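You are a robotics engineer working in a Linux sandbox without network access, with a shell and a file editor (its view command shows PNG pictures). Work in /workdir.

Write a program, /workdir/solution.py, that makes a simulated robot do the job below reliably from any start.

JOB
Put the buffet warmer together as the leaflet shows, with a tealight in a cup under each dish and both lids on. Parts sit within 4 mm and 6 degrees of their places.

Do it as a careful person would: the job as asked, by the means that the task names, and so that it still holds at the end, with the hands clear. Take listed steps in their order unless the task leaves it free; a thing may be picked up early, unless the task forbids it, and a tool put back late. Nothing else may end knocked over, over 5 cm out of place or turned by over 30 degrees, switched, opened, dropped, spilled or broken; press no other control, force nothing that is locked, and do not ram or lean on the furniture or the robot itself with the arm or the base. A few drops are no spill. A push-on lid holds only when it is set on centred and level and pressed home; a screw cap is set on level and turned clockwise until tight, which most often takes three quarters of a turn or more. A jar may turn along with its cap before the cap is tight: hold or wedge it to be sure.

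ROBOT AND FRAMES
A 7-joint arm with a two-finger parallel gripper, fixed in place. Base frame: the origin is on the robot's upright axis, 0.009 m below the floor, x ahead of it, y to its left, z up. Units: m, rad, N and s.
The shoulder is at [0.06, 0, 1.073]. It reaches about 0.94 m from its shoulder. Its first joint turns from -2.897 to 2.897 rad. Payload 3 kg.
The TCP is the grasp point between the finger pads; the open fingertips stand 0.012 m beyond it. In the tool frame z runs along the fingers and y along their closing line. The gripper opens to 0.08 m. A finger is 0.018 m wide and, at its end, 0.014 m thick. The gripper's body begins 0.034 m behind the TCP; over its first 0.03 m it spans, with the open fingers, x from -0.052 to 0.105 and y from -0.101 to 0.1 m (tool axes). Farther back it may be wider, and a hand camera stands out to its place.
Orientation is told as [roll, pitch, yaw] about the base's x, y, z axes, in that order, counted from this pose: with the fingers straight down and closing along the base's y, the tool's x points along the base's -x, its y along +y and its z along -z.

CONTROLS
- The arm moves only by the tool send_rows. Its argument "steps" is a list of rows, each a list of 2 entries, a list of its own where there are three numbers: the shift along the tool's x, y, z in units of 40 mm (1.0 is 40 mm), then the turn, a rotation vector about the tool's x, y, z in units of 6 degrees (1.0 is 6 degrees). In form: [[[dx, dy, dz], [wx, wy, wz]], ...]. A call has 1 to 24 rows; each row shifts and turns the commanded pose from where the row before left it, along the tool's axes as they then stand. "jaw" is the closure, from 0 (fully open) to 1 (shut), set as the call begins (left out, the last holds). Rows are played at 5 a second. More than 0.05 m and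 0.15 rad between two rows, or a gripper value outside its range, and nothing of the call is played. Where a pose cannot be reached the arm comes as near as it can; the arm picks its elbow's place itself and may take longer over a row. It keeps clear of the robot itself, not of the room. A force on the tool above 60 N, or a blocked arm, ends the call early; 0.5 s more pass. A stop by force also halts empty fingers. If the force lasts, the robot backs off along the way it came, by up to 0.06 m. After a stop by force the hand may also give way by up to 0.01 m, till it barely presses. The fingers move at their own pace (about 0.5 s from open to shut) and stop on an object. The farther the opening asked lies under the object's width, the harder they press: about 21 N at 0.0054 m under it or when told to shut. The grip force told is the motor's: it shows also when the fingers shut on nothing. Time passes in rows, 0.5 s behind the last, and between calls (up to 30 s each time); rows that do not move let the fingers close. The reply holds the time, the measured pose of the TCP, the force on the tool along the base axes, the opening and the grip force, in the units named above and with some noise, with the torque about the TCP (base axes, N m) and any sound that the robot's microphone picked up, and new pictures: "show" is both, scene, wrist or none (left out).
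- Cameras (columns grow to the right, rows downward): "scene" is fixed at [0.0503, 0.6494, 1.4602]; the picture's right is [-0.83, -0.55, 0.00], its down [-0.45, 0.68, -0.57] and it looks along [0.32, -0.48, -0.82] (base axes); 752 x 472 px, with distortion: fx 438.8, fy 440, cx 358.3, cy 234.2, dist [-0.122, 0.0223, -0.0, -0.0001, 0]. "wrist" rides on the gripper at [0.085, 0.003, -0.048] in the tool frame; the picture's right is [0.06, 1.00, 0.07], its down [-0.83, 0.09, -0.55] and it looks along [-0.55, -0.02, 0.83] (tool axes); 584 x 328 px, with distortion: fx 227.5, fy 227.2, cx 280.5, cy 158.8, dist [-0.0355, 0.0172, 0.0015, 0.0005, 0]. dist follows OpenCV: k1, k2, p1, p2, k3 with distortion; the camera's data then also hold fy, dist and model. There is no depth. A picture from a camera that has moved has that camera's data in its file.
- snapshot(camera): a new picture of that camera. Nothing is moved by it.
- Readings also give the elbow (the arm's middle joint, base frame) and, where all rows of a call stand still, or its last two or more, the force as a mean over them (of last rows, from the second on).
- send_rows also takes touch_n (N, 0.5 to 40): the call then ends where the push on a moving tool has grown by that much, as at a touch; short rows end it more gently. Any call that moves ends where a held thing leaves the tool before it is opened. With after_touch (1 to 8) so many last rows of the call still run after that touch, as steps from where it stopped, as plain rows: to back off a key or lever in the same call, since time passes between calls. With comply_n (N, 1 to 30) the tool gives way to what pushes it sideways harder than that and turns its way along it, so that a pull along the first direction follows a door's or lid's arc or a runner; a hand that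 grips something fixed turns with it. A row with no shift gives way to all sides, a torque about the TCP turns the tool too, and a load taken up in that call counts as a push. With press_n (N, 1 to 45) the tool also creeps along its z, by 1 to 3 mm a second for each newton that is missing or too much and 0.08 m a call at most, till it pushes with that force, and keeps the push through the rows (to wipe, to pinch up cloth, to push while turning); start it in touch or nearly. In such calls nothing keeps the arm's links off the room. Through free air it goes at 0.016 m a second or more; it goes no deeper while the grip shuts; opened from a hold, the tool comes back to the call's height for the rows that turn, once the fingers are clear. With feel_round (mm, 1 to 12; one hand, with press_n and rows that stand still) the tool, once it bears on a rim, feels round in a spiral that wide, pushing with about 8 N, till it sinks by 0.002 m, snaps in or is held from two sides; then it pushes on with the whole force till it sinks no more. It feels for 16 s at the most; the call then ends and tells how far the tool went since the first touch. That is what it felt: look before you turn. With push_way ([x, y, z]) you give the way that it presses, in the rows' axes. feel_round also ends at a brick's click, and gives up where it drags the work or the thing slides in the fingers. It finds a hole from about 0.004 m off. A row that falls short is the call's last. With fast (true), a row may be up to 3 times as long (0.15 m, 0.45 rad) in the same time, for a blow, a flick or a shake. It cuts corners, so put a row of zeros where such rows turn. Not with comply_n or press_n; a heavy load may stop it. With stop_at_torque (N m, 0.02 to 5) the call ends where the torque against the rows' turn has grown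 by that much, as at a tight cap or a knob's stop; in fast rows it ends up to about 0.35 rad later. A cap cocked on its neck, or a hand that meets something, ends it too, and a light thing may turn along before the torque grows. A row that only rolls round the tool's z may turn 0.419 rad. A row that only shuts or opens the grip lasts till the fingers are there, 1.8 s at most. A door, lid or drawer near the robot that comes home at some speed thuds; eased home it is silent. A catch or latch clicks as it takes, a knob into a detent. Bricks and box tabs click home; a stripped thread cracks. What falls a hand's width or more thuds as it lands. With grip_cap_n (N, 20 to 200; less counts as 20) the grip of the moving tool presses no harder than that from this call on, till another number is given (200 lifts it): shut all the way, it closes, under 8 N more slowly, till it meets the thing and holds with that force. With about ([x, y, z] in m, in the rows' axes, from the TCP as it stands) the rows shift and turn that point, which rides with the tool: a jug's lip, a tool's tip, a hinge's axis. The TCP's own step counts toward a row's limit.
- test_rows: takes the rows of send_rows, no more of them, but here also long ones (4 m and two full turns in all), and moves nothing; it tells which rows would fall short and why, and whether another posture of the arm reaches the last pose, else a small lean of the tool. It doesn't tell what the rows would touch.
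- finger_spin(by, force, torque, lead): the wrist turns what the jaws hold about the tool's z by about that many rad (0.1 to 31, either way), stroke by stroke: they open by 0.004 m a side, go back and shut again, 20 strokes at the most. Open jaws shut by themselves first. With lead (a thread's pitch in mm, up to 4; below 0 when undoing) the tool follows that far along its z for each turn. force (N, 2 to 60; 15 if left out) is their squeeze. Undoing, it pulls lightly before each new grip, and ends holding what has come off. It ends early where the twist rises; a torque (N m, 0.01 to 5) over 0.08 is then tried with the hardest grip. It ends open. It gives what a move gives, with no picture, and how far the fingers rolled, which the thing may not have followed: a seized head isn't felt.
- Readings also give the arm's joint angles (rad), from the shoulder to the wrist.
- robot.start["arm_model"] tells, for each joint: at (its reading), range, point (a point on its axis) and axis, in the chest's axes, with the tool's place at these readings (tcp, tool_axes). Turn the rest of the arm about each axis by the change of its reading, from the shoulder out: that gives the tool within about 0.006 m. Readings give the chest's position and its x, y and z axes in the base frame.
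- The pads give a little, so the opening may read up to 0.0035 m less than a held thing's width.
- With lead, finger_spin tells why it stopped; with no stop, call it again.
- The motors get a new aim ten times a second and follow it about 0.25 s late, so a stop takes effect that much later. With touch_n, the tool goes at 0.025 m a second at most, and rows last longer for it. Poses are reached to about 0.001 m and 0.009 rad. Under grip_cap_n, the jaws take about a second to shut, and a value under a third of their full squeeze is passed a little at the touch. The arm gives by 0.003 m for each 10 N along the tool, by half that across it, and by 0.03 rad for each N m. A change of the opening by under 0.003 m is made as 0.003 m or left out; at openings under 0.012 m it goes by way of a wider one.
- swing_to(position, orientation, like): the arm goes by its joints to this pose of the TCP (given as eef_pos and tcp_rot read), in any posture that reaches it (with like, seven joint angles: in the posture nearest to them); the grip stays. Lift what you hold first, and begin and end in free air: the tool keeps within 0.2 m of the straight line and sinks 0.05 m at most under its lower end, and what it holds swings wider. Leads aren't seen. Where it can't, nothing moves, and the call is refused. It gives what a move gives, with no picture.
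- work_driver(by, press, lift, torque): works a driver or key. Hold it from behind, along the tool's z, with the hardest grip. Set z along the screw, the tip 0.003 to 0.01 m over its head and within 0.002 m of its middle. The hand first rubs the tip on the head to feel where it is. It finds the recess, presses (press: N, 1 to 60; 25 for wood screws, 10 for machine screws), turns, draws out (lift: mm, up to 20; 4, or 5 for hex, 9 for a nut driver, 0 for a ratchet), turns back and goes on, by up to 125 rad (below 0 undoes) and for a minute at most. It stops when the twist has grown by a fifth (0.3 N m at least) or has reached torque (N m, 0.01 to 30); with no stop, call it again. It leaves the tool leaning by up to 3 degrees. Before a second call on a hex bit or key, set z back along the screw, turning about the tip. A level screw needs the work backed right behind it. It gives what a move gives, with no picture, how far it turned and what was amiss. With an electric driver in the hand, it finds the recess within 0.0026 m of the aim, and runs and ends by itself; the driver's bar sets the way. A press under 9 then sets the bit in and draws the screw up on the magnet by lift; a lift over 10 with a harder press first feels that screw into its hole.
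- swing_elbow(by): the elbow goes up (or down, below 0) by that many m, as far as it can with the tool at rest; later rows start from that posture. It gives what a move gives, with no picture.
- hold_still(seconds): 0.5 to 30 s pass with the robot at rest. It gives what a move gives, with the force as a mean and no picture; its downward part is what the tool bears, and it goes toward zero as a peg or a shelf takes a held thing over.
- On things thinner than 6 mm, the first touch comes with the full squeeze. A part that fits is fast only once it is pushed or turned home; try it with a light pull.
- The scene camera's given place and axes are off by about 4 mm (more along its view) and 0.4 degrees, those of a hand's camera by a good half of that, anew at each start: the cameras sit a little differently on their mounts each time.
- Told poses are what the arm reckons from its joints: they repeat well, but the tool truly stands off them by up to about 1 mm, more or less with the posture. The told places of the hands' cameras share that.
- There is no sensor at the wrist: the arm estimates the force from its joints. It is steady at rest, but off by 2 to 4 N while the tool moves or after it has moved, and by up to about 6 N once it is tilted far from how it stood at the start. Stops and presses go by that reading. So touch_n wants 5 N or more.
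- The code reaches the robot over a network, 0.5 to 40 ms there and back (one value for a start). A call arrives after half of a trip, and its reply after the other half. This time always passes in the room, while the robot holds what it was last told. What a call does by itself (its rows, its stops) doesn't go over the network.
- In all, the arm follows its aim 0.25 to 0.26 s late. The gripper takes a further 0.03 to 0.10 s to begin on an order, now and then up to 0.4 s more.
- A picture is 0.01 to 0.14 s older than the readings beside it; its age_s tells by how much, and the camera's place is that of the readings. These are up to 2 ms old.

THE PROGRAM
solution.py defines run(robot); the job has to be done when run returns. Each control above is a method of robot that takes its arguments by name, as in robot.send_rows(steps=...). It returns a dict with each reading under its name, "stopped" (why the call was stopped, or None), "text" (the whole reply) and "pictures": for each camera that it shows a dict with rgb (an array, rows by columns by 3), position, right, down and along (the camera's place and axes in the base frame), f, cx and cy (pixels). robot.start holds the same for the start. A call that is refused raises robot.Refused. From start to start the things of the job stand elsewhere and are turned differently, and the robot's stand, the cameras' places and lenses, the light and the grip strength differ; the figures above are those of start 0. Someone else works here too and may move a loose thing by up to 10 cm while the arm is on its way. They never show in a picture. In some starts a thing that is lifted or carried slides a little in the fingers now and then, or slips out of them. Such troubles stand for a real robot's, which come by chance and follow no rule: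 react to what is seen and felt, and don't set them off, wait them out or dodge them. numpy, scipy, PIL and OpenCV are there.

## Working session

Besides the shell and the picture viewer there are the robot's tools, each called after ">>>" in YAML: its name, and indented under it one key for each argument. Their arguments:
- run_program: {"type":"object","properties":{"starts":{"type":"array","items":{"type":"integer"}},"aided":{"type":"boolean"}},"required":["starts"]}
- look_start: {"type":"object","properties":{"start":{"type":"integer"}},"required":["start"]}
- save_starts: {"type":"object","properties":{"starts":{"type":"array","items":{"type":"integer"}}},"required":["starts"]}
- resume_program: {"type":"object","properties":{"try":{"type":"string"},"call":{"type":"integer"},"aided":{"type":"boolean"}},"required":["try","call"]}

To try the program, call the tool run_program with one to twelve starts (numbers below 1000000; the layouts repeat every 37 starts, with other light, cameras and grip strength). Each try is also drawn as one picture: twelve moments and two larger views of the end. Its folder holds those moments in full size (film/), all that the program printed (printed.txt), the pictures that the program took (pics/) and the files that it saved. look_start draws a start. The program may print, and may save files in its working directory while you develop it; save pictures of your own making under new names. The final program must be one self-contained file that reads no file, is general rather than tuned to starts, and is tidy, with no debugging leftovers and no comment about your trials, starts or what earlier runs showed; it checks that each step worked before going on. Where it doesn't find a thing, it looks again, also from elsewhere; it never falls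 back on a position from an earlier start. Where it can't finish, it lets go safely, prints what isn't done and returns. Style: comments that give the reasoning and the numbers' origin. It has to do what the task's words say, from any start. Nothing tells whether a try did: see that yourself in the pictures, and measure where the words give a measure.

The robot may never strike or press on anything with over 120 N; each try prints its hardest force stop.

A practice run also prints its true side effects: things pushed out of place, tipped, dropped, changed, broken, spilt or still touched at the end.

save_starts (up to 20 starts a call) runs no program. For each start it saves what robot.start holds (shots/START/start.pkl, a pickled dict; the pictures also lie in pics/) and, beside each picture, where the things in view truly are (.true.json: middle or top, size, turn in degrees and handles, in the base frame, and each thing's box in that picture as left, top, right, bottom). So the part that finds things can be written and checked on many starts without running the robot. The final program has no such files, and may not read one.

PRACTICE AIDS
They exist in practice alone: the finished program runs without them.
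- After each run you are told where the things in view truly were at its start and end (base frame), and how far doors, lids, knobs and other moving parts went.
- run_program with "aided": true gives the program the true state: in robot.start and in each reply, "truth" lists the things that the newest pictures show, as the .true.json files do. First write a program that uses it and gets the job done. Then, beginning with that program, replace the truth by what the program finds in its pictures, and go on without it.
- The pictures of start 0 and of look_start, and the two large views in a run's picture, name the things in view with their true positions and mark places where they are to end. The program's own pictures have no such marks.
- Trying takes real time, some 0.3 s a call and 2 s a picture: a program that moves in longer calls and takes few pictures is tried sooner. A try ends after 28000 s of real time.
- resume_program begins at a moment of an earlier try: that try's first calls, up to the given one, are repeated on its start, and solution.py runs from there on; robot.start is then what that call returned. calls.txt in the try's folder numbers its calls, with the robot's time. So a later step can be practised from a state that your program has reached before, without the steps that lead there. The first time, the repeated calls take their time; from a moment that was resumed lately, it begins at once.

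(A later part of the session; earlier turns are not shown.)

View /workdir/view/b.png

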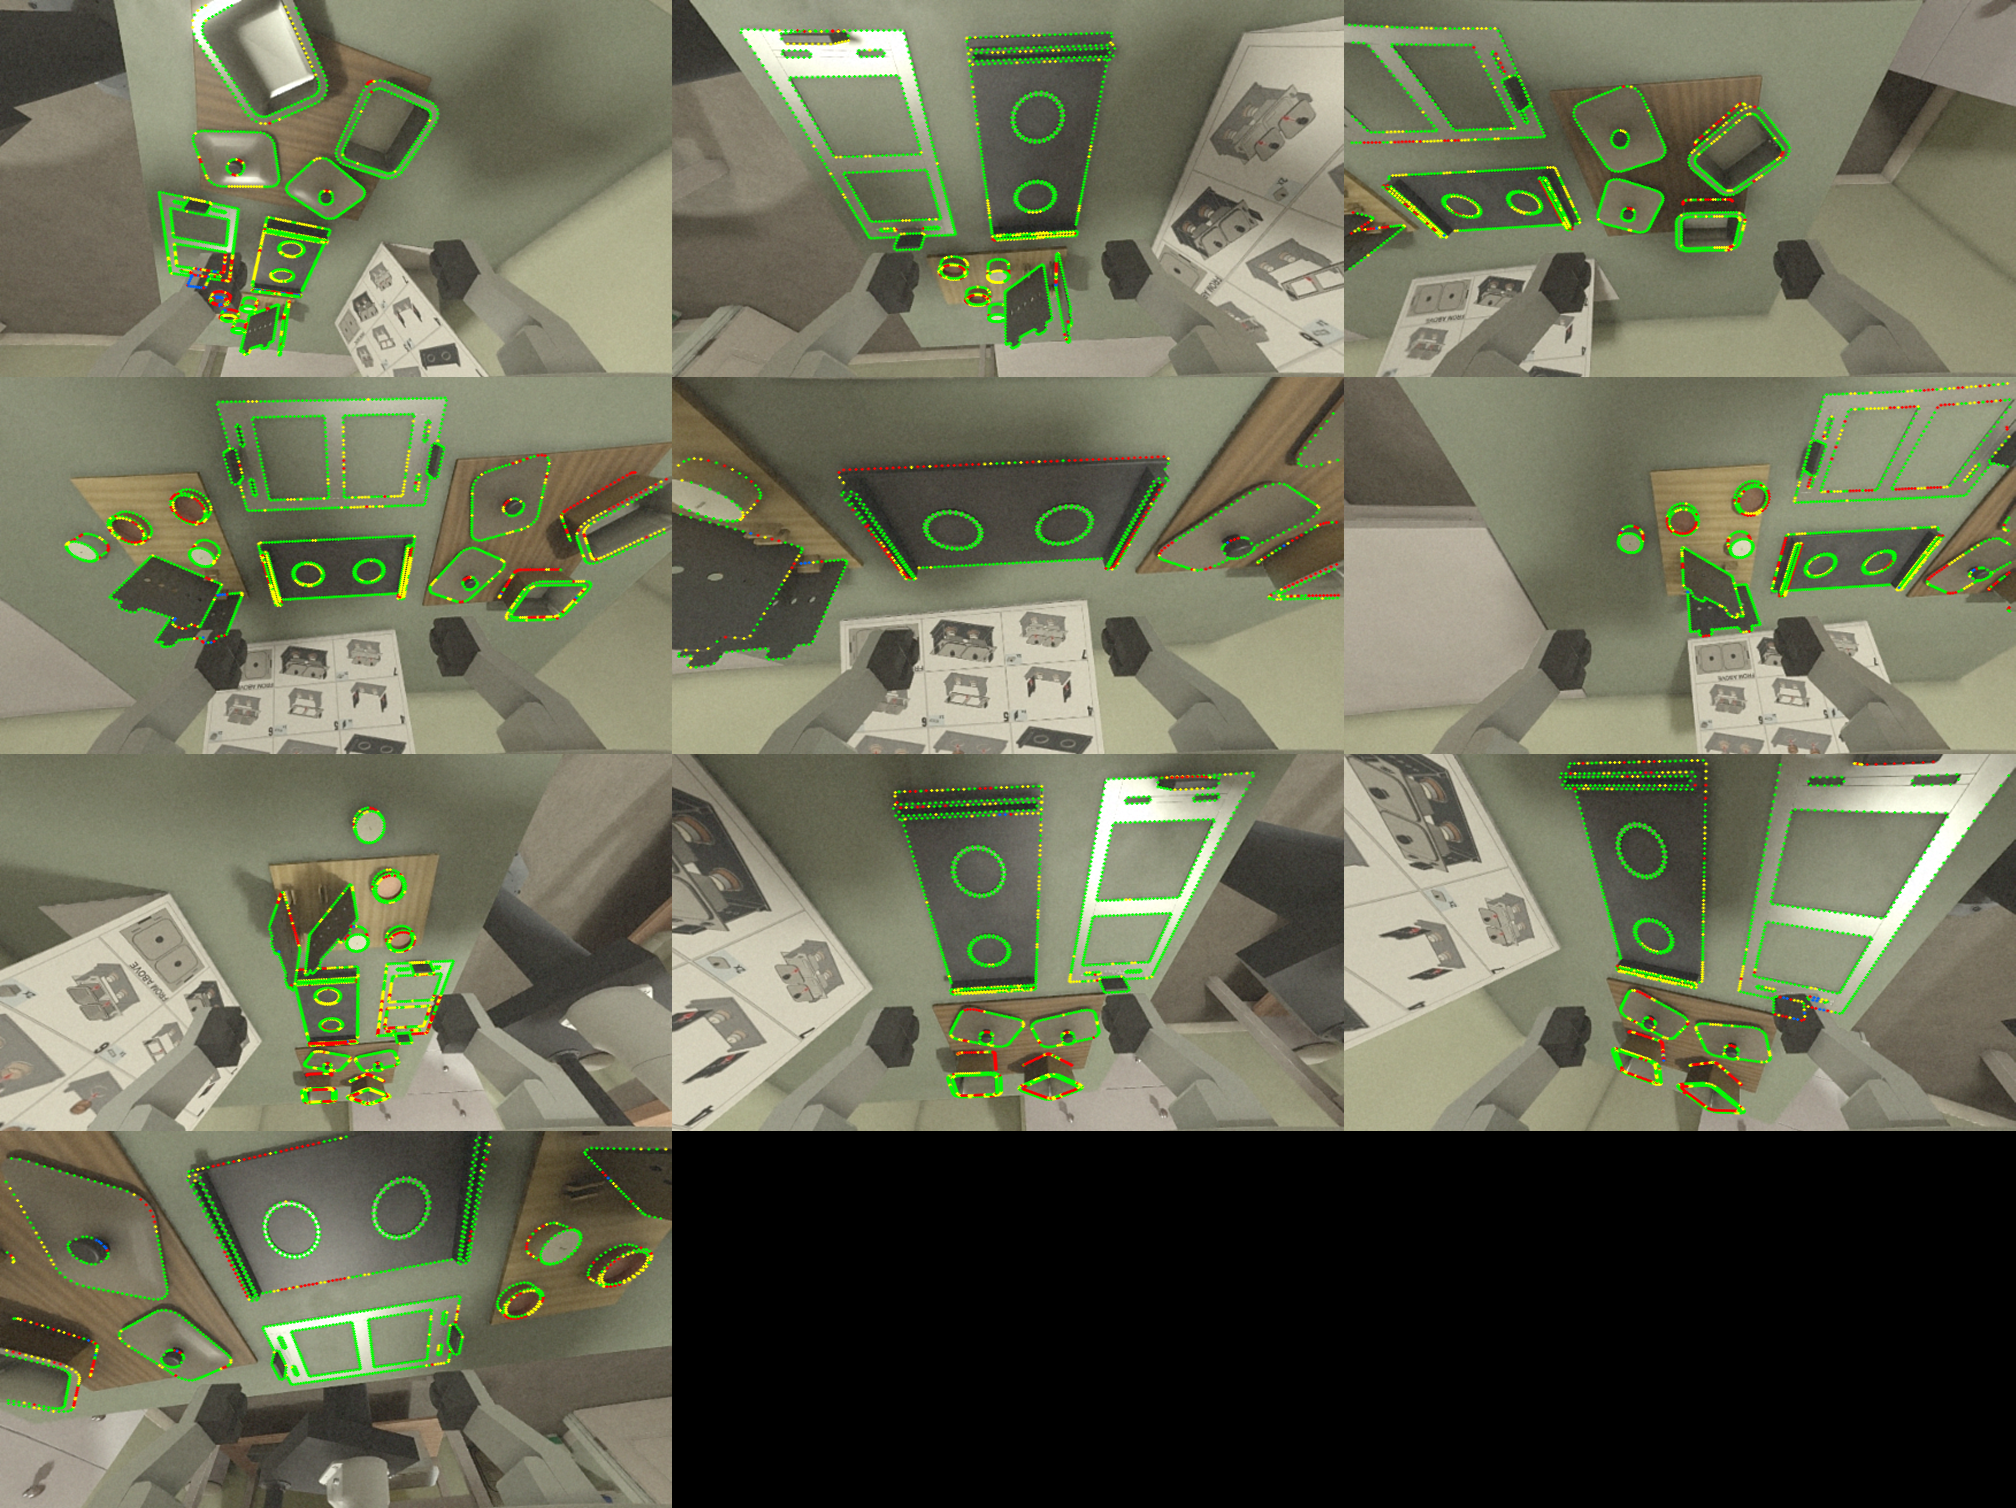

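```bash
cd /workdir; ls -la . dev dev/src runs; cat dev/build.sh; cat dev/src/00_head.py dev/src/10_shapes.py
```

```text
.:
total 64
drwxr-xr-x  9 agent agent  4096 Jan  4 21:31 .
drwxr-xr-x 22 root  root   4096 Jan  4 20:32 ..
drwxr-xr-x  2 agent agent  4096 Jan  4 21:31 __pycache__
drwxr-xr-x  3 agent agent  4096 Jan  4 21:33 dev
drwxr-xr-x  2 agent agent  4096 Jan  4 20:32 pics
drwxr-xr-x 12 agent agent  4096 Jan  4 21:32 runs
drwxr-xr-x 22 agent agent  4096 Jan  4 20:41 shots
-rw-r--r--  1 agent agent 27736 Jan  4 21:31 solution.py
drwxr-xr-x  3 agent agent  4096 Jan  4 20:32 start0
drwxr-xr-x  2 agent agent  4096 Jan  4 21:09 view

dev:
total 60
drwxr-xr-x 3 agent agent  4096 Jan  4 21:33 .
drwxr-xr-x 9 agent agent  4096 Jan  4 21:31 ..
-rwxr-xr-x 1 agent agent   158 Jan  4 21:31 build.sh
-rw-r--r-- 1 agent agent  3807 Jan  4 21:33 dims.py
-rw-r--r-- 1 agent agent  3482 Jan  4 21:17 explib.py
-rw-r--r-- 1 agent agent  1755 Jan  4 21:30 lib.py
-rw-r--r-- 1 agent agent   658 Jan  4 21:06 montage.py
-rw-r--r-- 1 agent agent 16140 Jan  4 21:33 ref.pkl
drwxr-xr-x 2 agent agent  4096 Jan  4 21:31 src
-rw-r--r-- 1 agent agent   633 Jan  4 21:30 t1.py
-rw-r--r-- 1 agent agent  1826 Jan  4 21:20 vis.py
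-rw-r--r-- 1 agent agent  1648 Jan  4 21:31 x_survey.py

dev/src:
total 44
drwxr-xr-x 2 agent agent 4096 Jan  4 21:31 .
drwxr-xr-x 3 agent agent 4096 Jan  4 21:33 ..
-rw-r--r-- 1 agent agent 2434 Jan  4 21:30 00_head.py
-rw-r--r-- 1 agent agent 8856 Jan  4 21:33 10_shapes.py
-rw-r--r-- 1 agent agent 9375 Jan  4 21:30 20_vision.py
-rw-r--r-- 1 agent agent 5432 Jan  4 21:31 40_arm.py

runs:
total 48
drwxr-xr-x 12 agent agent 4096 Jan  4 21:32 .
drwxr-xr-x  9 agent agent 4096 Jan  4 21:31 ..
drwxr-xr-x  3 agent agent 4096 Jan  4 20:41 002_start1
drwxr-xr-x  4 agent agent 4096 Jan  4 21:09 003_start6
drwxr-xr-x  4 agent agent 4096 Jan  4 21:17 004_start9
drwxr-xr-x  4 agent agent 4096 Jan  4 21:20 005_start9
drwxr-xr-x  4 agent agent 4096 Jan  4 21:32 006_start0
drwxr-xr-x  4 agent agent 4096 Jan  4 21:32 006_start10
drwxr-xr-x  4 agent agent 4096 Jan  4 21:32 006_start3
drwxr-xr-x  4 agent agent 4096 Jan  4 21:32 006_start4
drwxr-xr-x  4 agent agent 4096 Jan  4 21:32 006_start7
drwxr-xr-x  4 agent agent 4096 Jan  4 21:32 006_start8
#!/bin/bash
# usage: build.sh [extra files]
cd /workdir/dev; cat src/*.py "$@" > ../solution.py; python3 -m py_compile ../solution.py && wc -l ../solution.py
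"""Put the buffet warmer together in the order that its leaflet shows.

The base stays where it stands. Onto it go the two burner cups, the tealights,
the side panels, the top frame, the dishes and the lids.

The fits leave about a millimetre of play, so every part is located by fitting a
model of its edges to pictures of the hand camera, whose mounting is calibrated
on the base first. A part is looked at again just before it is gripped, in the
hand just before it is set down, and once more after it has been let go.
"""
import cv2
import numpy as np
from scipy import ndimage
from scipy.spatial import ConvexHull
from scipy.spatial.transform import Rotation

MM = 0.001
X, Y, Z = np.eye(3)


# ---------------------------------------------------------------- geometry

def unit(v):
    v = np.asarray(v, float)
    return v / (np.linalg.norm(v, axis=-1, keepdims=True) + 1e-12)


def norm(v):
    return np.linalg.norm(v, axis=-1)


def turn(rotvec):
    return Rotation.from_rotvec(rotvec).as_matrix()


def rotvec(matrix):
    return Rotation.from_matrix(matrix).as_rotvec()


def wrap(angle, period=2 * np.pi):
    return (angle + period / 2) % period - period / 2


def bearing(v):
    return float(np.arctan2(v[1], v[0]))


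def heading(angle):
    return np.array([np.cos(angle), np.sin(angle), 0.0])


class Pose:
    """A rigid placement: `pose @ pose` chains, `pose @ points` maps points."""

    def __init__(self, p=(0, 0, 0), R=np.eye(3)):
        self.p = np.array(p, float)
        self.R = np.array(R, float)

    def __matmul__(self, other):
        if isinstance(other, Pose):
            return Pose(self.p + self.R @ other.p, self.R @ other.R)
        return np.asarray(other, float) @ self.R.T + self.p

    def inv(self):
        return Pose(-self.p @ self.R, self.R.T)

    def shifted(self, by):
        return Pose(self.p + by, self.R)

    def turned(self, by, about=None):
        about = self.p if about is None else about
        R = turn(by)
        return Pose(about + R @ (self.p - about), R @ self.R)

    def toward(self, other, share):
        return Pose(self.p + share * (other.p - self.p),
                    turn(share * rotvec(other.R @ self.R.T)) @ self.R)

    @property
    def yaw(self):
        return bearing(self.R[:, 0])

    @property
    def tilt(self):
        return float(np.arccos(np.clip(self.R[2, 2], -1, 1)))


def upright(p, yaw=0.0):
    return Pose(p, turn(yaw * Z))


# ------------------------------------------------------------------- parts
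BASE_HALF = [135, 68, 6]
RING = [57.5, 25.5, 29, 11]
CHANNEL = [122, 6, 65.5, 27]
MOUTH = [3.2, 61.5]
FRAME_HALF = [140, 70, 2]
OPENING = [57, 45, 53.5]
SLOT = [122, 34, 2.5, 12.5]
HANDLE = [136, 3.5, 19, 29]
PANEL = [60, 1.5, 98, 3]
TAB = [34, 11, 109, 4]
HOLE = [20, 48, 3.5]
FLANGE = [54, 62.5, 20, 50]
BOWL = [45, 53.5, 11]
BOWL_FOOT = [40, 48.5, 7]
LID = [52, 60.5, 18, 9.2]
KNOB = [11, 22, 33, 2]
CUP = [24, 21.5, 16, 24]
LIGHT = [19, 23.6]


def rounded(half_x, half_y, radius=0.0, at=(0, 0), facets=6):
    """Counter-clockwise outline of a rectangle with rounded corners, or a circle."""
    points = []
    for k, (sx, sy) in enumerate(((1, 1), (-1, 1), (-1, -1), (1, -1))):
        for a in (k + np.linspace(0, 1, facets + 1)) * np.pi / 2:
            points.append((sx * (half_x - radius) + radius * np.cos(a),
                           sy * (half_y - radius) + radius * np.sin(a)))
    points = np.array(points) + at
    return points[norm(points - np.roll(points, 1, 0)) > 1e-6]


def circle(radius, at=(0, 0), facets=8):
    """The corners lie a little outside, so that the facets' middles are on the circle."""
    radius = radius / np.cos(np.pi / 4 / facets)
    return rounded(radius, radius, radius, at, facets)


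def at_height(outline, z):
    return np.column_stack([outline, np.full(len(outline), float(z))])

COUNTS={}
class Shape:
    """A part's visible edges, its convex solids (what it hides) and its skin (what can be hit).

    An edge sample holds its place, its direction, the normals of the two faces that meet
    there, and `shade`: +1 or -1 where the first face is known to be lighter or darker than
    what lies beyond the edge. `rim_only` samples count only where they are a silhouette.
    """

    def __init__(self, name, period):
        self.name = name
        self.period = period        # the part looks the same after this turn; 0 if it is round
        self.edges = np.zeros((0, 14))
        self.planes = np.zeros((0, 4))
        self.first_plane = []
        self.skin = np.zeros((0, 3))
        self.k=0

    def line(self, a, b, face, side, shade=0, rim_only=False, pitch=5.0):
        a, b = np.asarray(a, float), np.asarray(b, float)
        count = max(1, int(round(norm(b - a) / pitch)))
        self.k+=1; count=COUNTS.setdefault((self.name,self.k),count)
        points = a + (np.arange(count)[:, None] + 0.5) / count * (b - a)
        rest = np.r_[unit(b - a), face, side, shade, rim_only]
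        self.edges = np.vstack([self.edges, np.hstack([points * MM, np.tile(rest, (count, 1))])])
        self.skin = np.vstack([self.skin, points * MM])

    def loop(self, corners, face=Z, hole=False, **style):
        for a, b in zip(corners, np.roll(corners, -1, 0)):
            side = unit(np.cross(b - a, face))
            self.line(a, b, face, -side if hole else side, **style)

    def wall(self, rings, shade=0):
        """The silhouettes of a body that runs through these outlines, from its foot up."""
        rings = np.array(rings)
        ahead = np.roll(rings, -1, 1)
        faces = unit(np.cross((ahead - rings)[:-1], np.diff(rings, axis=0)))
        axis = unit(rings[-1].mean(0) - rings[0].mean(0))
        caps = np.tile(axis, (1, rings.shape[1], 1))
        bands = np.concatenate([-caps, faces, caps])
        for i in range(len(rings)):
            for j in range(rings.shape[1]):
                self.line(rings[i, j], ahead[i, j], bands[i + 1, j], bands[i, j], shade, True)
                if i:
                    self.line(rings[i - 1, j], rings[i, j], faces[i - 1, j], faces[i - 1, j - 1],
                              shade, True)

    def solid(self, *rings):
        planes = ConvexHull(np.vstack(rings) * MM).equations
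        self.first_plane.append(len(self.planes))
        self.planes = np.vstack([self.planes, np.unique(planes.round(6), axis=0)])

    def prism(self, outline, foot, top):
        rings = [at_height(outline, foot), at_height(outline, top)]
        self.solid(*rings)
        return rings


def base_shape():
    shape = Shape("base", np.pi)
    shape.wall(shape.prism(rounded(*BASE_HALF[:2]), 0, BASE_HALF[2]))
    for end in (-1, 1):
        at = (end * RING[0], 0)
        shape.loop(at_height(circle(RING[1], at), RING[3]), hole=True, shade=1)
        shape.loop(at_height(circle(RING[2], at), RING[3]), shade=1)
        at = (end * CHANNEL[0], 0)
        _, top = shape.prism(rounded(*CHANNEL[1:3], at=at), BASE_HALF[2], CHANNEL[3])
        shape.loop(top)
        shape.loop(at_height(rounded(*MOUTH, at=at), CHANNEL[3]), hole=True, shade=1)
    return shape


def frame_shape():
    shape = Shape("frame", np.pi)
    hx, hy, top = FRAME_HALF
    shape.loop(at_height(rounded(hx, hy), top))
    shape.prism(rounded(OPENING[0] - OPENING[1], hy), 0, top)
    inner = OPENING[0] + OPENING[1]
    for end in (-1, 1):
        shape.loop(at_height(rounded(*OPENING[1:], at=(end * OPENING[0], 0)), top), hole=True)
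        shape.prism(rounded((hx - inner) / 2, hy, at=(end * (hx + inner) / 2, 0)), 0, top)
        shape.prism(rounded(hx, (hy - OPENING[2]) / 2, at=(0, end * (hy + OPENING[2]) / 2)), 0, top)
        for side in (-1, 1):
            slot = rounded(*SLOT[2:], at=(end * SLOT[0], side * SLOT[1]))
            shape.loop(at_height(slot, top), hole=True)
        shape.wall(shape.prism(rounded(*HANDLE[1:3], at=(end * HANDLE[0], 0)), top, HANDLE[3]), -1)
    return shape


def panel_shape():
    shape = Shape("panel", np.pi)
    half, thick, top, cut = PANEL
    mid, tab, tip, bevel = TAB

    def faces(outline):
        return [np.array([(x, y, z) for x, z in outline], float) for y in (thick, -thick)]

    def tab_at(x):
        return [(x + tab, top), (x + tab, tip - bevel), (x + tab - bevel, tip),
                (x - tab + bevel, tip), (x - tab, tip - bevel), (x - tab, top)]

    body = [(-half, top), (-half, cut), (cut - half, 0), (half - cut, 0), (half, cut), (half, top)]
    shape.wall(faces(body + tab_at(mid) + tab_at(-mid)), -1)
    for outline in (body, tab_at(mid), tab_at(-mid)):
        shape.solid(*faces(outline))
    grid = np.mgrid[-half:half:13j, 0:1, 0:top:11j].reshape(3, -1).T
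    shape.skin = np.vstack([shape.skin, grid * MM])
    return shape


def dish_shape():
    shape = Shape("dish", np.pi)
    top = FLANGE[3]
    shape.loop(shape.prism(rounded(*FLANGE[:3]), top - 1, top)[1])
    foot, mouth = at_height(rounded(*BOWL_FOOT), 0), at_height(rounded(*BOWL), top)
    shape.loop(mouth, hole=True)
    shape.solid(foot, mouth)
    shape.loop(foot[::-1], face=-Z, rim_only=True)
    return shape


def lid_shape():
    shape = Shape("lid", np.pi)
    shape.loop(shape.prism(rounded(*LID[:3]), LID[3] - 1, LID[3])[1])
    radius, foot, top, bevel = KNOB
    rings = [at_height(circle(r, facets=5), z) for r, z in
             ((radius - bevel, foot), (radius, foot + bevel), (radius, top - bevel), (radius - bevel, top))]
    shape.wall(rings, -1)
    shape.solid(*rings)
    return shape


def cup_shape():
    shape = Shape("cup", 0)
    foot, rim = at_height(circle(CUP[3]), 0), at_height(circle(CUP[0]), CUP[2])
    shape.solid(foot, rim)
    shape.wall([foot, rim])
    shape.loop(rim)
    shape.loop(at_height(circle(CUP[1]), CUP[2]), hole=True)
    return shape


def tealight_shape():
    shape = Shape("tealight", 0)
    foot, top = shape.prism(circle(LIGHT[0]), 0, LIGHT[1])
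    shape.wall([foot, top])
    shape.loop(top, shade=1)
    return shape


def all_shapes():
    return {s.name: s for s in (base_shape(), frame_shape(), panel_shape(), dish_shape(),
                                lid_shape(), cup_shape(), tealight_shape())}


SHAPES = all_shapes()


class Part:
    """One thing in the room: its shape, its size relative to that shape and its pose."""

    def __init__(self, name, pose, scale=1.0):
        self.name = name
        self.shape = SHAPES[name]
        self.pose = pose
        self.scale = scale

    def at(self, *local_mm):
        return self.pose @ (np.array(local_mm) * MM * self.scale)

    def skin(self):
        return self.pose @ (self.shape.skin * self.scale)

    def blocks(self, starts, ends, margin):
        """Which of these stretches of sight pass through the part, grown by the margin?"""
        into = self.pose.inv()
        normals, offsets = self.shape.planes[:, :3], self.shape.planes[:, 3] * self.scale - margin
        outside = (into @ starts) @ normals.T + offsets
        rate = ((ends - starts) @ into.R.T) @ normals.T
        rate[np.abs(rate) < 1e-9] = 1e-9
        cross = -outside / rate
        enter = np.maximum.reduceat(np.where(rate < 0, cross, 0), self.shape.first_plane, axis=1)
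        leave = np.minimum.reduceat(np.where(rate > 0, cross, 1), self.shape.first_plane, axis=1)
        return (np.minimum(leave, 1) > np.maximum(enter, 0)).any(1)
```

```bash
cd /workdir; cat dev/src/20_vision.py dev/src/40_arm.py
```

```text
# ------------------------------------------------------------------ seeing

# Lightness and two colour differences. The steel frame is often as light as the table,
# so colour counts for more than it would in plain RGB.
OPPONENT = np.array([[0.33, 0.34, 0.33], [1.0, -1.0, 0.0], [0.3, 0.3, -0.6]], np.float32)


class Mount:
    """How a camera truly sits against its told pose, in the camera's own axes."""

    def __init__(self, doubt_m, doubt_rad):
        self.error = np.zeros(6)
        self.doubt = np.repeat([doubt_m, doubt_rad], 3)


class View:
    """A picture with its camera. `hiders` are what rode with the hand when it was taken."""

    def __init__(self, picture, mount, hiders=()):
        self.rgb = np.asarray(picture["rgb"], np.uint8)
        self.image = cv2.GaussianBlur(self.rgb.astype(np.float32) @ OPPONENT.T, (0, 0), 0.6)
        axes = np.column_stack([picture["right"], picture["down"], picture["along"]])
        self.told = Pose(picture["position"], Rotation.from_matrix(axes).as_matrix())
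        self.focal = np.array([picture["f"], picture.get("fy", picture["f"])])
        self.centre = np.array([picture["cx"], picture["cy"]]) + PIX
        self.dist = np.array(picture.get("dist", np.zeros(5)), float)
        self.size = np.array(self.rgb.shape[1::-1])
        self.mount = mount
        self.hiders = list(hiders)
        self.offset = np.zeros(3)

    @property
    def pose(self):
        return (self.told @ Pose(self.mount.error[:3], turn(self.mount.error[3:]))).shifted(self.offset)

    def project(self, points):
        """Pixels of these points; far outside the picture for what the lens cannot see."""
        local = self.pose.inv() @ points
        depth = np.maximum(local[..., 2], 1e-4)
        x, y = local[..., 0] / depth, local[..., 1] / depth
        r2 = x * x + y * y
        k1, k2, p1, p2, k3 = self.dist
        gain = 1 + r2 * (k1 + r2 * (k2 + r2 * k3))
        bent = np.stack([x * gain + 2 * p1 * x * y + p2 * (r2 + 2 * x * x),
                         y * gain + 2 * p2 * x * y + p1 * (r2 + 2 * y * y)], -1)
        # Well beyond the picture's corners the distortion formula folds back.
        bent[r2 > 1.5 * np.sum((self.size / 2 / self.focal) ** 2)] = -9
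        return bent * self.focal + self.centre

    def inside(self, pixels, border=2):
        return ((pixels >= border) & (pixels <= self.size - 1 - border)).all(-1)

    def sample(self, pixels, image=None, mode=cv2.INTER_LINEAR):
        image = self.image if image is None else image
        return cv2.remap(image, pixels.astype(np.float32), None, mode, borderMode=cv2.BORDER_REPLICATE)

PIX=0.0

class Sighting:
    """The edge samples of one part that one view shows, and the edges found beside them."""

    def __init__(self, part, view, others):
        self.part, self.view = part, view
        edges, R, eye = part.shape.edges, part.pose.R, view.pose.p
        points = part.pose @ (edges[:, :3] * part.scale)
        face, side = edges[:, 6:9] @ R.T, edges[:, 9:12] @ R.T
        face_seen = np.sum(face * (eye - points), 1) > 0
        side_seen = np.sum(side * (eye - points), 1) > 0
        keep = np.where(edges[:, 13] > 0, face_seen != side_seen, face_seen)
        self.facing = int(keep.sum())
        keep = np.flatnonzero(keep & view.inside(view.project(points), 4))
        keep = keep[~part.blocks(points[keep], eye, -0.2 * MM)]
        for other in list(others) + view.hiders:
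            if other is not part and len(keep):
                keep = keep[~other.blocks(points[keep], eye, 1.5 * MM)]
        self.index = keep
        self.shade = edges[keep, 12].copy()
        # Beyond a silhouette lies the way of both normals; beyond a crease, that of the side.
        self.outward = edges[keep, 9:12] + edges[keep, 6:9] * (face_seen != side_seen)[keep, None]
        rays = unit(points[keep] - eye)
        self.on_dark = np.zeros(len(keep), bool)
        for other in others:
            if other is not part and other.name in ("panel", "base") and len(keep):
                self.on_dark |= other.blocks(points[keep], points[keep] + 0.4 * rays, 1.5 * MM)
        self.on_dark &= self.shade < 0
        self.shade[self.on_dark] = 0

    def points(self):
        return self.part.pose @ (self.part.shape.edges[self.index, :3] * self.part.scale)

    def match(self, reach):
        """Look up to `reach` pixels to each side of every sample for the edge that it stands for."""
        view, points, R = self.view, self.points(), self.part.pose.R
        pixels = view.project(points)
        along = view.project(points + 1e-4 * self.part.shape.edges[self.index, 3:6] @ R.T) - pixels
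        # An edge that points at the camera is crowded into few pixels and counts for less.
        self.worth = np.clip(norm(along) * 50 / 4, 0.05, 1)
        along = unit(along)
        across = along[:, ::-1] * (1, -1)
        outward = view.project(points + 1e-4 * self.outward @ R.T) - pixels
        across *= np.where(np.sum(across * outward, 1) < 0, -1, 1)[:, None]
        steps = np.arange(-reach - 1, reach + 1.01, 0.5)
        line = pixels[:, None] + steps[:, None] * across[:, None]
        profile = sum(view.sample(line + k * along[:, None], mode=cv2.INTER_CUBIC) for k in (-1.3, 0, 1.3)) / 3
        slope = profile[:, 2:] - profile[:, :-2]
        strength = norm(slope) / (profile[..., 0].mean(1, keepdims=True) + 30)
        strength[slope[..., 0] * self.shade[:, None] > 0] = 0
        left, mid, right = strength[:, :-2], strength[:, 1:-1], strength[:, 2:]
        steps = steps[2:-2]
        merit = np.sqrt(np.minimum(mid, 0.1)) * np.exp(-0.5 * (steps / (0.8 * reach)) ** 2)
        merit[(mid < left) | (mid <= right)] = 0
        best = np.arange(len(mid)), merit.argmax(1)
        a, b, c = left[best], mid[best], right[best]
        self.miss = steps[best[1]] + 0.25 * np.clip((c - a) / (2 * b - a - c + 1e-9), -1, 1)
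        self.strength = np.where(merit[best] > 0, b, 0)
        self.across = across
        self.found = pixels + self.miss[:, None] * across
        # Grain makes slopes of about 0.01 a pixel; true edges reach 0.03 and more.
        self.sure = np.clip((self.strength - 0.008) / 0.022, 0, 1)

    def residuals(self):
        """Pixels by which each sample misses its edge, and their change with its place."""
        points = self.points()
        pixels = self.view.project(points[:, None] + 1e-5 * np.vstack([np.zeros(3), np.eye(3)]))
        miss = np.sum((pixels - self.found[:, None]) * self.across[:, None], -1)
        return points, miss[:, 0], (miss[:, 1:] - miss[:, :1]) / 1e-5


def sight(parts, views, others):
    found = [Sighting(part, view, others) for part in parts for view in views]
    return [s for s in found if len(s.index) >= 6]


def fit(parts, views, others, doubt, reaches=(6, 4, 2.5, 1.5), calibrate=False):
    """Move the parts so that their edges lie on those in the views (Gauss-Newton).

    `doubt` holds how far each of the six coordinates (shift and turn in base axes) may be
    off at the outset. With `calibrate`, the parts' common size and the camera's mounting
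    are fitted along with them.
    """
    before = [part.pose for part in parts]
    count = 6 * len(parts)
    mount = views[0].mount
    stiffness = np.r_[np.resize(doubt, count), 0.05, mount.doubt] ** -2.0
    size = count + 7 if calibrate else count
    for k, reach in enumerate(reaches):
        if k % 2 == 0:
            sightings = sight(parts, views, others)
        for s in sightings:
            s.match(reach)
        for _ in range(2):
            drift = [np.r_[a.pose.p - b.p, rotvec(a.pose.R @ b.R.T)] for a, b in zip(parts, before)]
            normal = np.diag(stiffness)
            pull = stiffness * np.r_[np.ravel(drift), 0, mount.error]
            for s in sightings:
                points, miss, slope = s.residuals()
                arm, eye = points - s.part.pose.p, s.view.pose
                jacobian = np.hstack([slope, np.cross(arm, slope), np.sum(slope * arm, 1, keepdims=True),
                                      -slope @ eye.R, -np.cross(points - eye.p, slope) @ eye.R])
                # Edges are found to about half a pixel; strays fade out by the square.
                weight = s.sure * s.worth / (1 + (miss / (0.4 * reach)) ** 2) ** 2 / 0.5 ** 2
                where = np.r_[6 * parts.index(s.part) + np.arange(6), count + np.arange(7)]
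                normal[np.ix_(where, where)] += jacobian.T @ (jacobian * weight[:, None])
                pull[where] += jacobian.T @ (weight * miss)
            step = -np.linalg.solve(normal[:size, :size], pull[:size])
            for part, move in zip(parts, step[:count].reshape(-1, 6)):
                part.pose = part.pose.turned(move[3:]).shifted(move[:3])
            if calibrate:
                mount.error += step[count + 1:]
                for part in parts:
                    part.scale *= 1 + step[count]
    return np.sqrt(np.diag(np.linalg.inv(normal[:size, :size])))


def support(part, views, others):
    """The share of the part's visible edges that the views confirm, and how many there are."""
    hits = total = 0.0
    for s in sight([part], views, others):
        s.match(2.5)
        worth = s.worth * np.where(s.on_dark, 0.3, 1)
        hits += np.sum(worth * s.sure * (np.abs(s.miss) < 0.9))
        total += np.sum(worth)
    return hits / (total + 3), total


# --------------------------------------------------------------------- arm

DOWN = np.diag([-1.0, 1.0, -1.0])       # the tool's axes at roll, pitch and yaw 0
ROW_SHIFT, ROW_TURN, ROWS_PER_CALL = 0.04, np.radians(6), 24
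STILL = [[0, 0, 0], [0, 0, 0]]
FULL_OPENING = 0.08


class Setback(Exception):
    """A step did not go as planned; it may be tried again."""


def hand_pose(p, yaw, lean=0.0, roll=0.0):
    """The hand with its camera looking along `yaw`; `lean` points the fingers that way too."""
    return Pose(p, turn(yaw * Z) @ turn(roll * X) @ turn(-lean * Y) @ DOWN)


def split_turn(R):
    """The yaw of an upright hand and the shortest tilt (a rotation vector) from it to R."""
    axis = np.cross(-Z, R[:, 2])
    tilt = unit(axis) * np.arctan2(norm(axis), -R[2, 2])
    return bearing(-(turn(-tilt) @ R)[:, 0]), tilt


class Arm:
    """Moves the tool along straight lines and keeps the latest readings."""

    def __init__(self, robot):
        self.robot = robot
        model = robot.start["arm_model"]
        point, axis = np.array(model["point"]), unit(model["axis"])
        self.limits = np.array(model["range"])
        self.shoulder = point[1] + robot.start["chest position"]
        upper, fore, hand = point[3] - point[1], point[5] - point[3], model["tcp"] - point[5]
        self.links = norm(upper), norm(fore)
        self.cranks = np.arccos(unit(upper) @ axis[2]), np.arccos(unit(fore) @ axis[4])
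        self.wrist = hand @ axis[6], norm(np.cross(hand, axis[6]))
        self.take(robot.start)

    def take(self, reply):
        self.reply = reply
        self.pose = Pose(reply["eef_pos"], Rotation.from_euler("xyz", reply["tcp_rot"]).as_matrix() @ DOWN)
        self.force = np.array(reply["contact_force"], float)
        self.opening = reply["gripper_width"]
        self.joints = np.array(reply["joint angles"], float)

    def posture(self, pose, spare=0.004):
        """Joint angles for a pose with the elbow straight up, or None if it is out of easy reach."""
        (upper, fore), z = self.links, pose.R[:, 2]
        forearm = unit((pose.p - self.shoulder) * (1, 1, 0))
        # The wrist is cranked toward the forearm, whose direction in turn depends on the wrist.
        for _ in range(12):
            crank = unit(forearm - z * (forearm @ z))
            wrist = pose.p - self.wrist[0] * z - self.wrist[1] * crank - self.shoulder
            span, out = norm(wrist), heading(bearing(wrist))
            bend = np.arccos(np.clip((span ** 2 - upper ** 2 - fore ** 2) / (2 * upper * fore), -1, 1))
            q2 = (np.arccos(wrist[2] / span) - self.cranks[0]
                  - np.arctan2(fore * np.sin(bend), upper + fore * np.cos(bend)))
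            q4 = bend + sum(self.cranks)
            forearm = out * np.sin(q2 + q4) + Z * np.cos(q2 + q4)
        hinge, level = unit(np.cross(forearm, z)), np.cross(Z, out)
        q5 = np.arctan2(np.cross(level, hinge) @ forearm, level @ hinge)
        q7 = np.arctan2(np.cross(hinge, pose.R[:, 1]) @ z, hinge @ pose.R[:, 1])
        middle = self.limits[6].mean()
        q = np.array([bearing(wrist), q2, 0, q4, q5, np.arccos(forearm @ z), middle + wrap(q7 - middle)])
        # Joints 5 and 7 line up where joint 6 is 0; near there the wrist flips over.
        easy = span < upper + fore - spare and q[5] > 0.25 and abs(q5) < 1.1
        within = (q > self.limits[:, 0] + 0.08).all() and (q < self.limits[:, 1] - 0.08).all()
        return q if easy and within else None

    def spin(self, pose):
        """The hand's yaw, counted so that the last joint need not pass its stop."""
        middle = bearing(pose.p - self.shoulder) - self.limits[6].mean()
        return middle + wrap(split_turn(pose.R)[0] - middle)

    def between(self, a, b, stride=0.04, twist=0.12):
        """Poses from a (left out) to b, at most a stride and a twist apart."""
        yaws = self.spin(a), self.spin(b)
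        tilts = split_turn(a.R)[1], split_turn(b.R)[1]
        swing = np.hypot(yaws[1] - yaws[0], norm(tilts[1] - tilts[0]))
        count = int(np.ceil(max(norm(b.p - a.p) / stride, swing / twist, 1e-6)))
        return [Pose(a.p + s * (b.p - a.p),
                     turn(tilts[0] + s * (tilts[1] - tilts[0]))
                     @ turn((yaws[0] + s * (yaws[1] - yaws[0])) * Z) @ DOWN)
                for s in np.arange(1, count + 1) / count]

    def play(self, poses, rest=1, show=None, **options):
        """Run through these poses, one a row. Returns why the arm stopped early, or None."""
        rows = []
        for a, b in zip([self.pose] + poses, poses):
            step = a.inv() @ b
            rows.append([(step.p / ROW_SHIFT).tolist(), (rotvec(step.R) / ROW_TURN).tolist()])
        rows += [STILL] * rest
        while rows:
            steps, rows = rows[:ROWS_PER_CALL], rows[ROWS_PER_CALL:]
            if show and not rows:
                options["show"] = show
            self.take(self.robot.send_rows(steps=steps, **options))
            if self.reply["stopped"]:
                break
        return self.reply["stopped"]

    def move(self, *goals, stride=0.04, twist=0.12, **options):
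        poses = []
        for a, b in zip((self.pose,) + goals, goals):
            poses += self.between(a, b, stride, twist)
        return self.play(poses, **options)

    def grip(self, opening, rest=3, **options):
        self.play([], rest, jaw=float(np.clip(1 - opening / FULL_OPENING, 0, 1)), **options)
```

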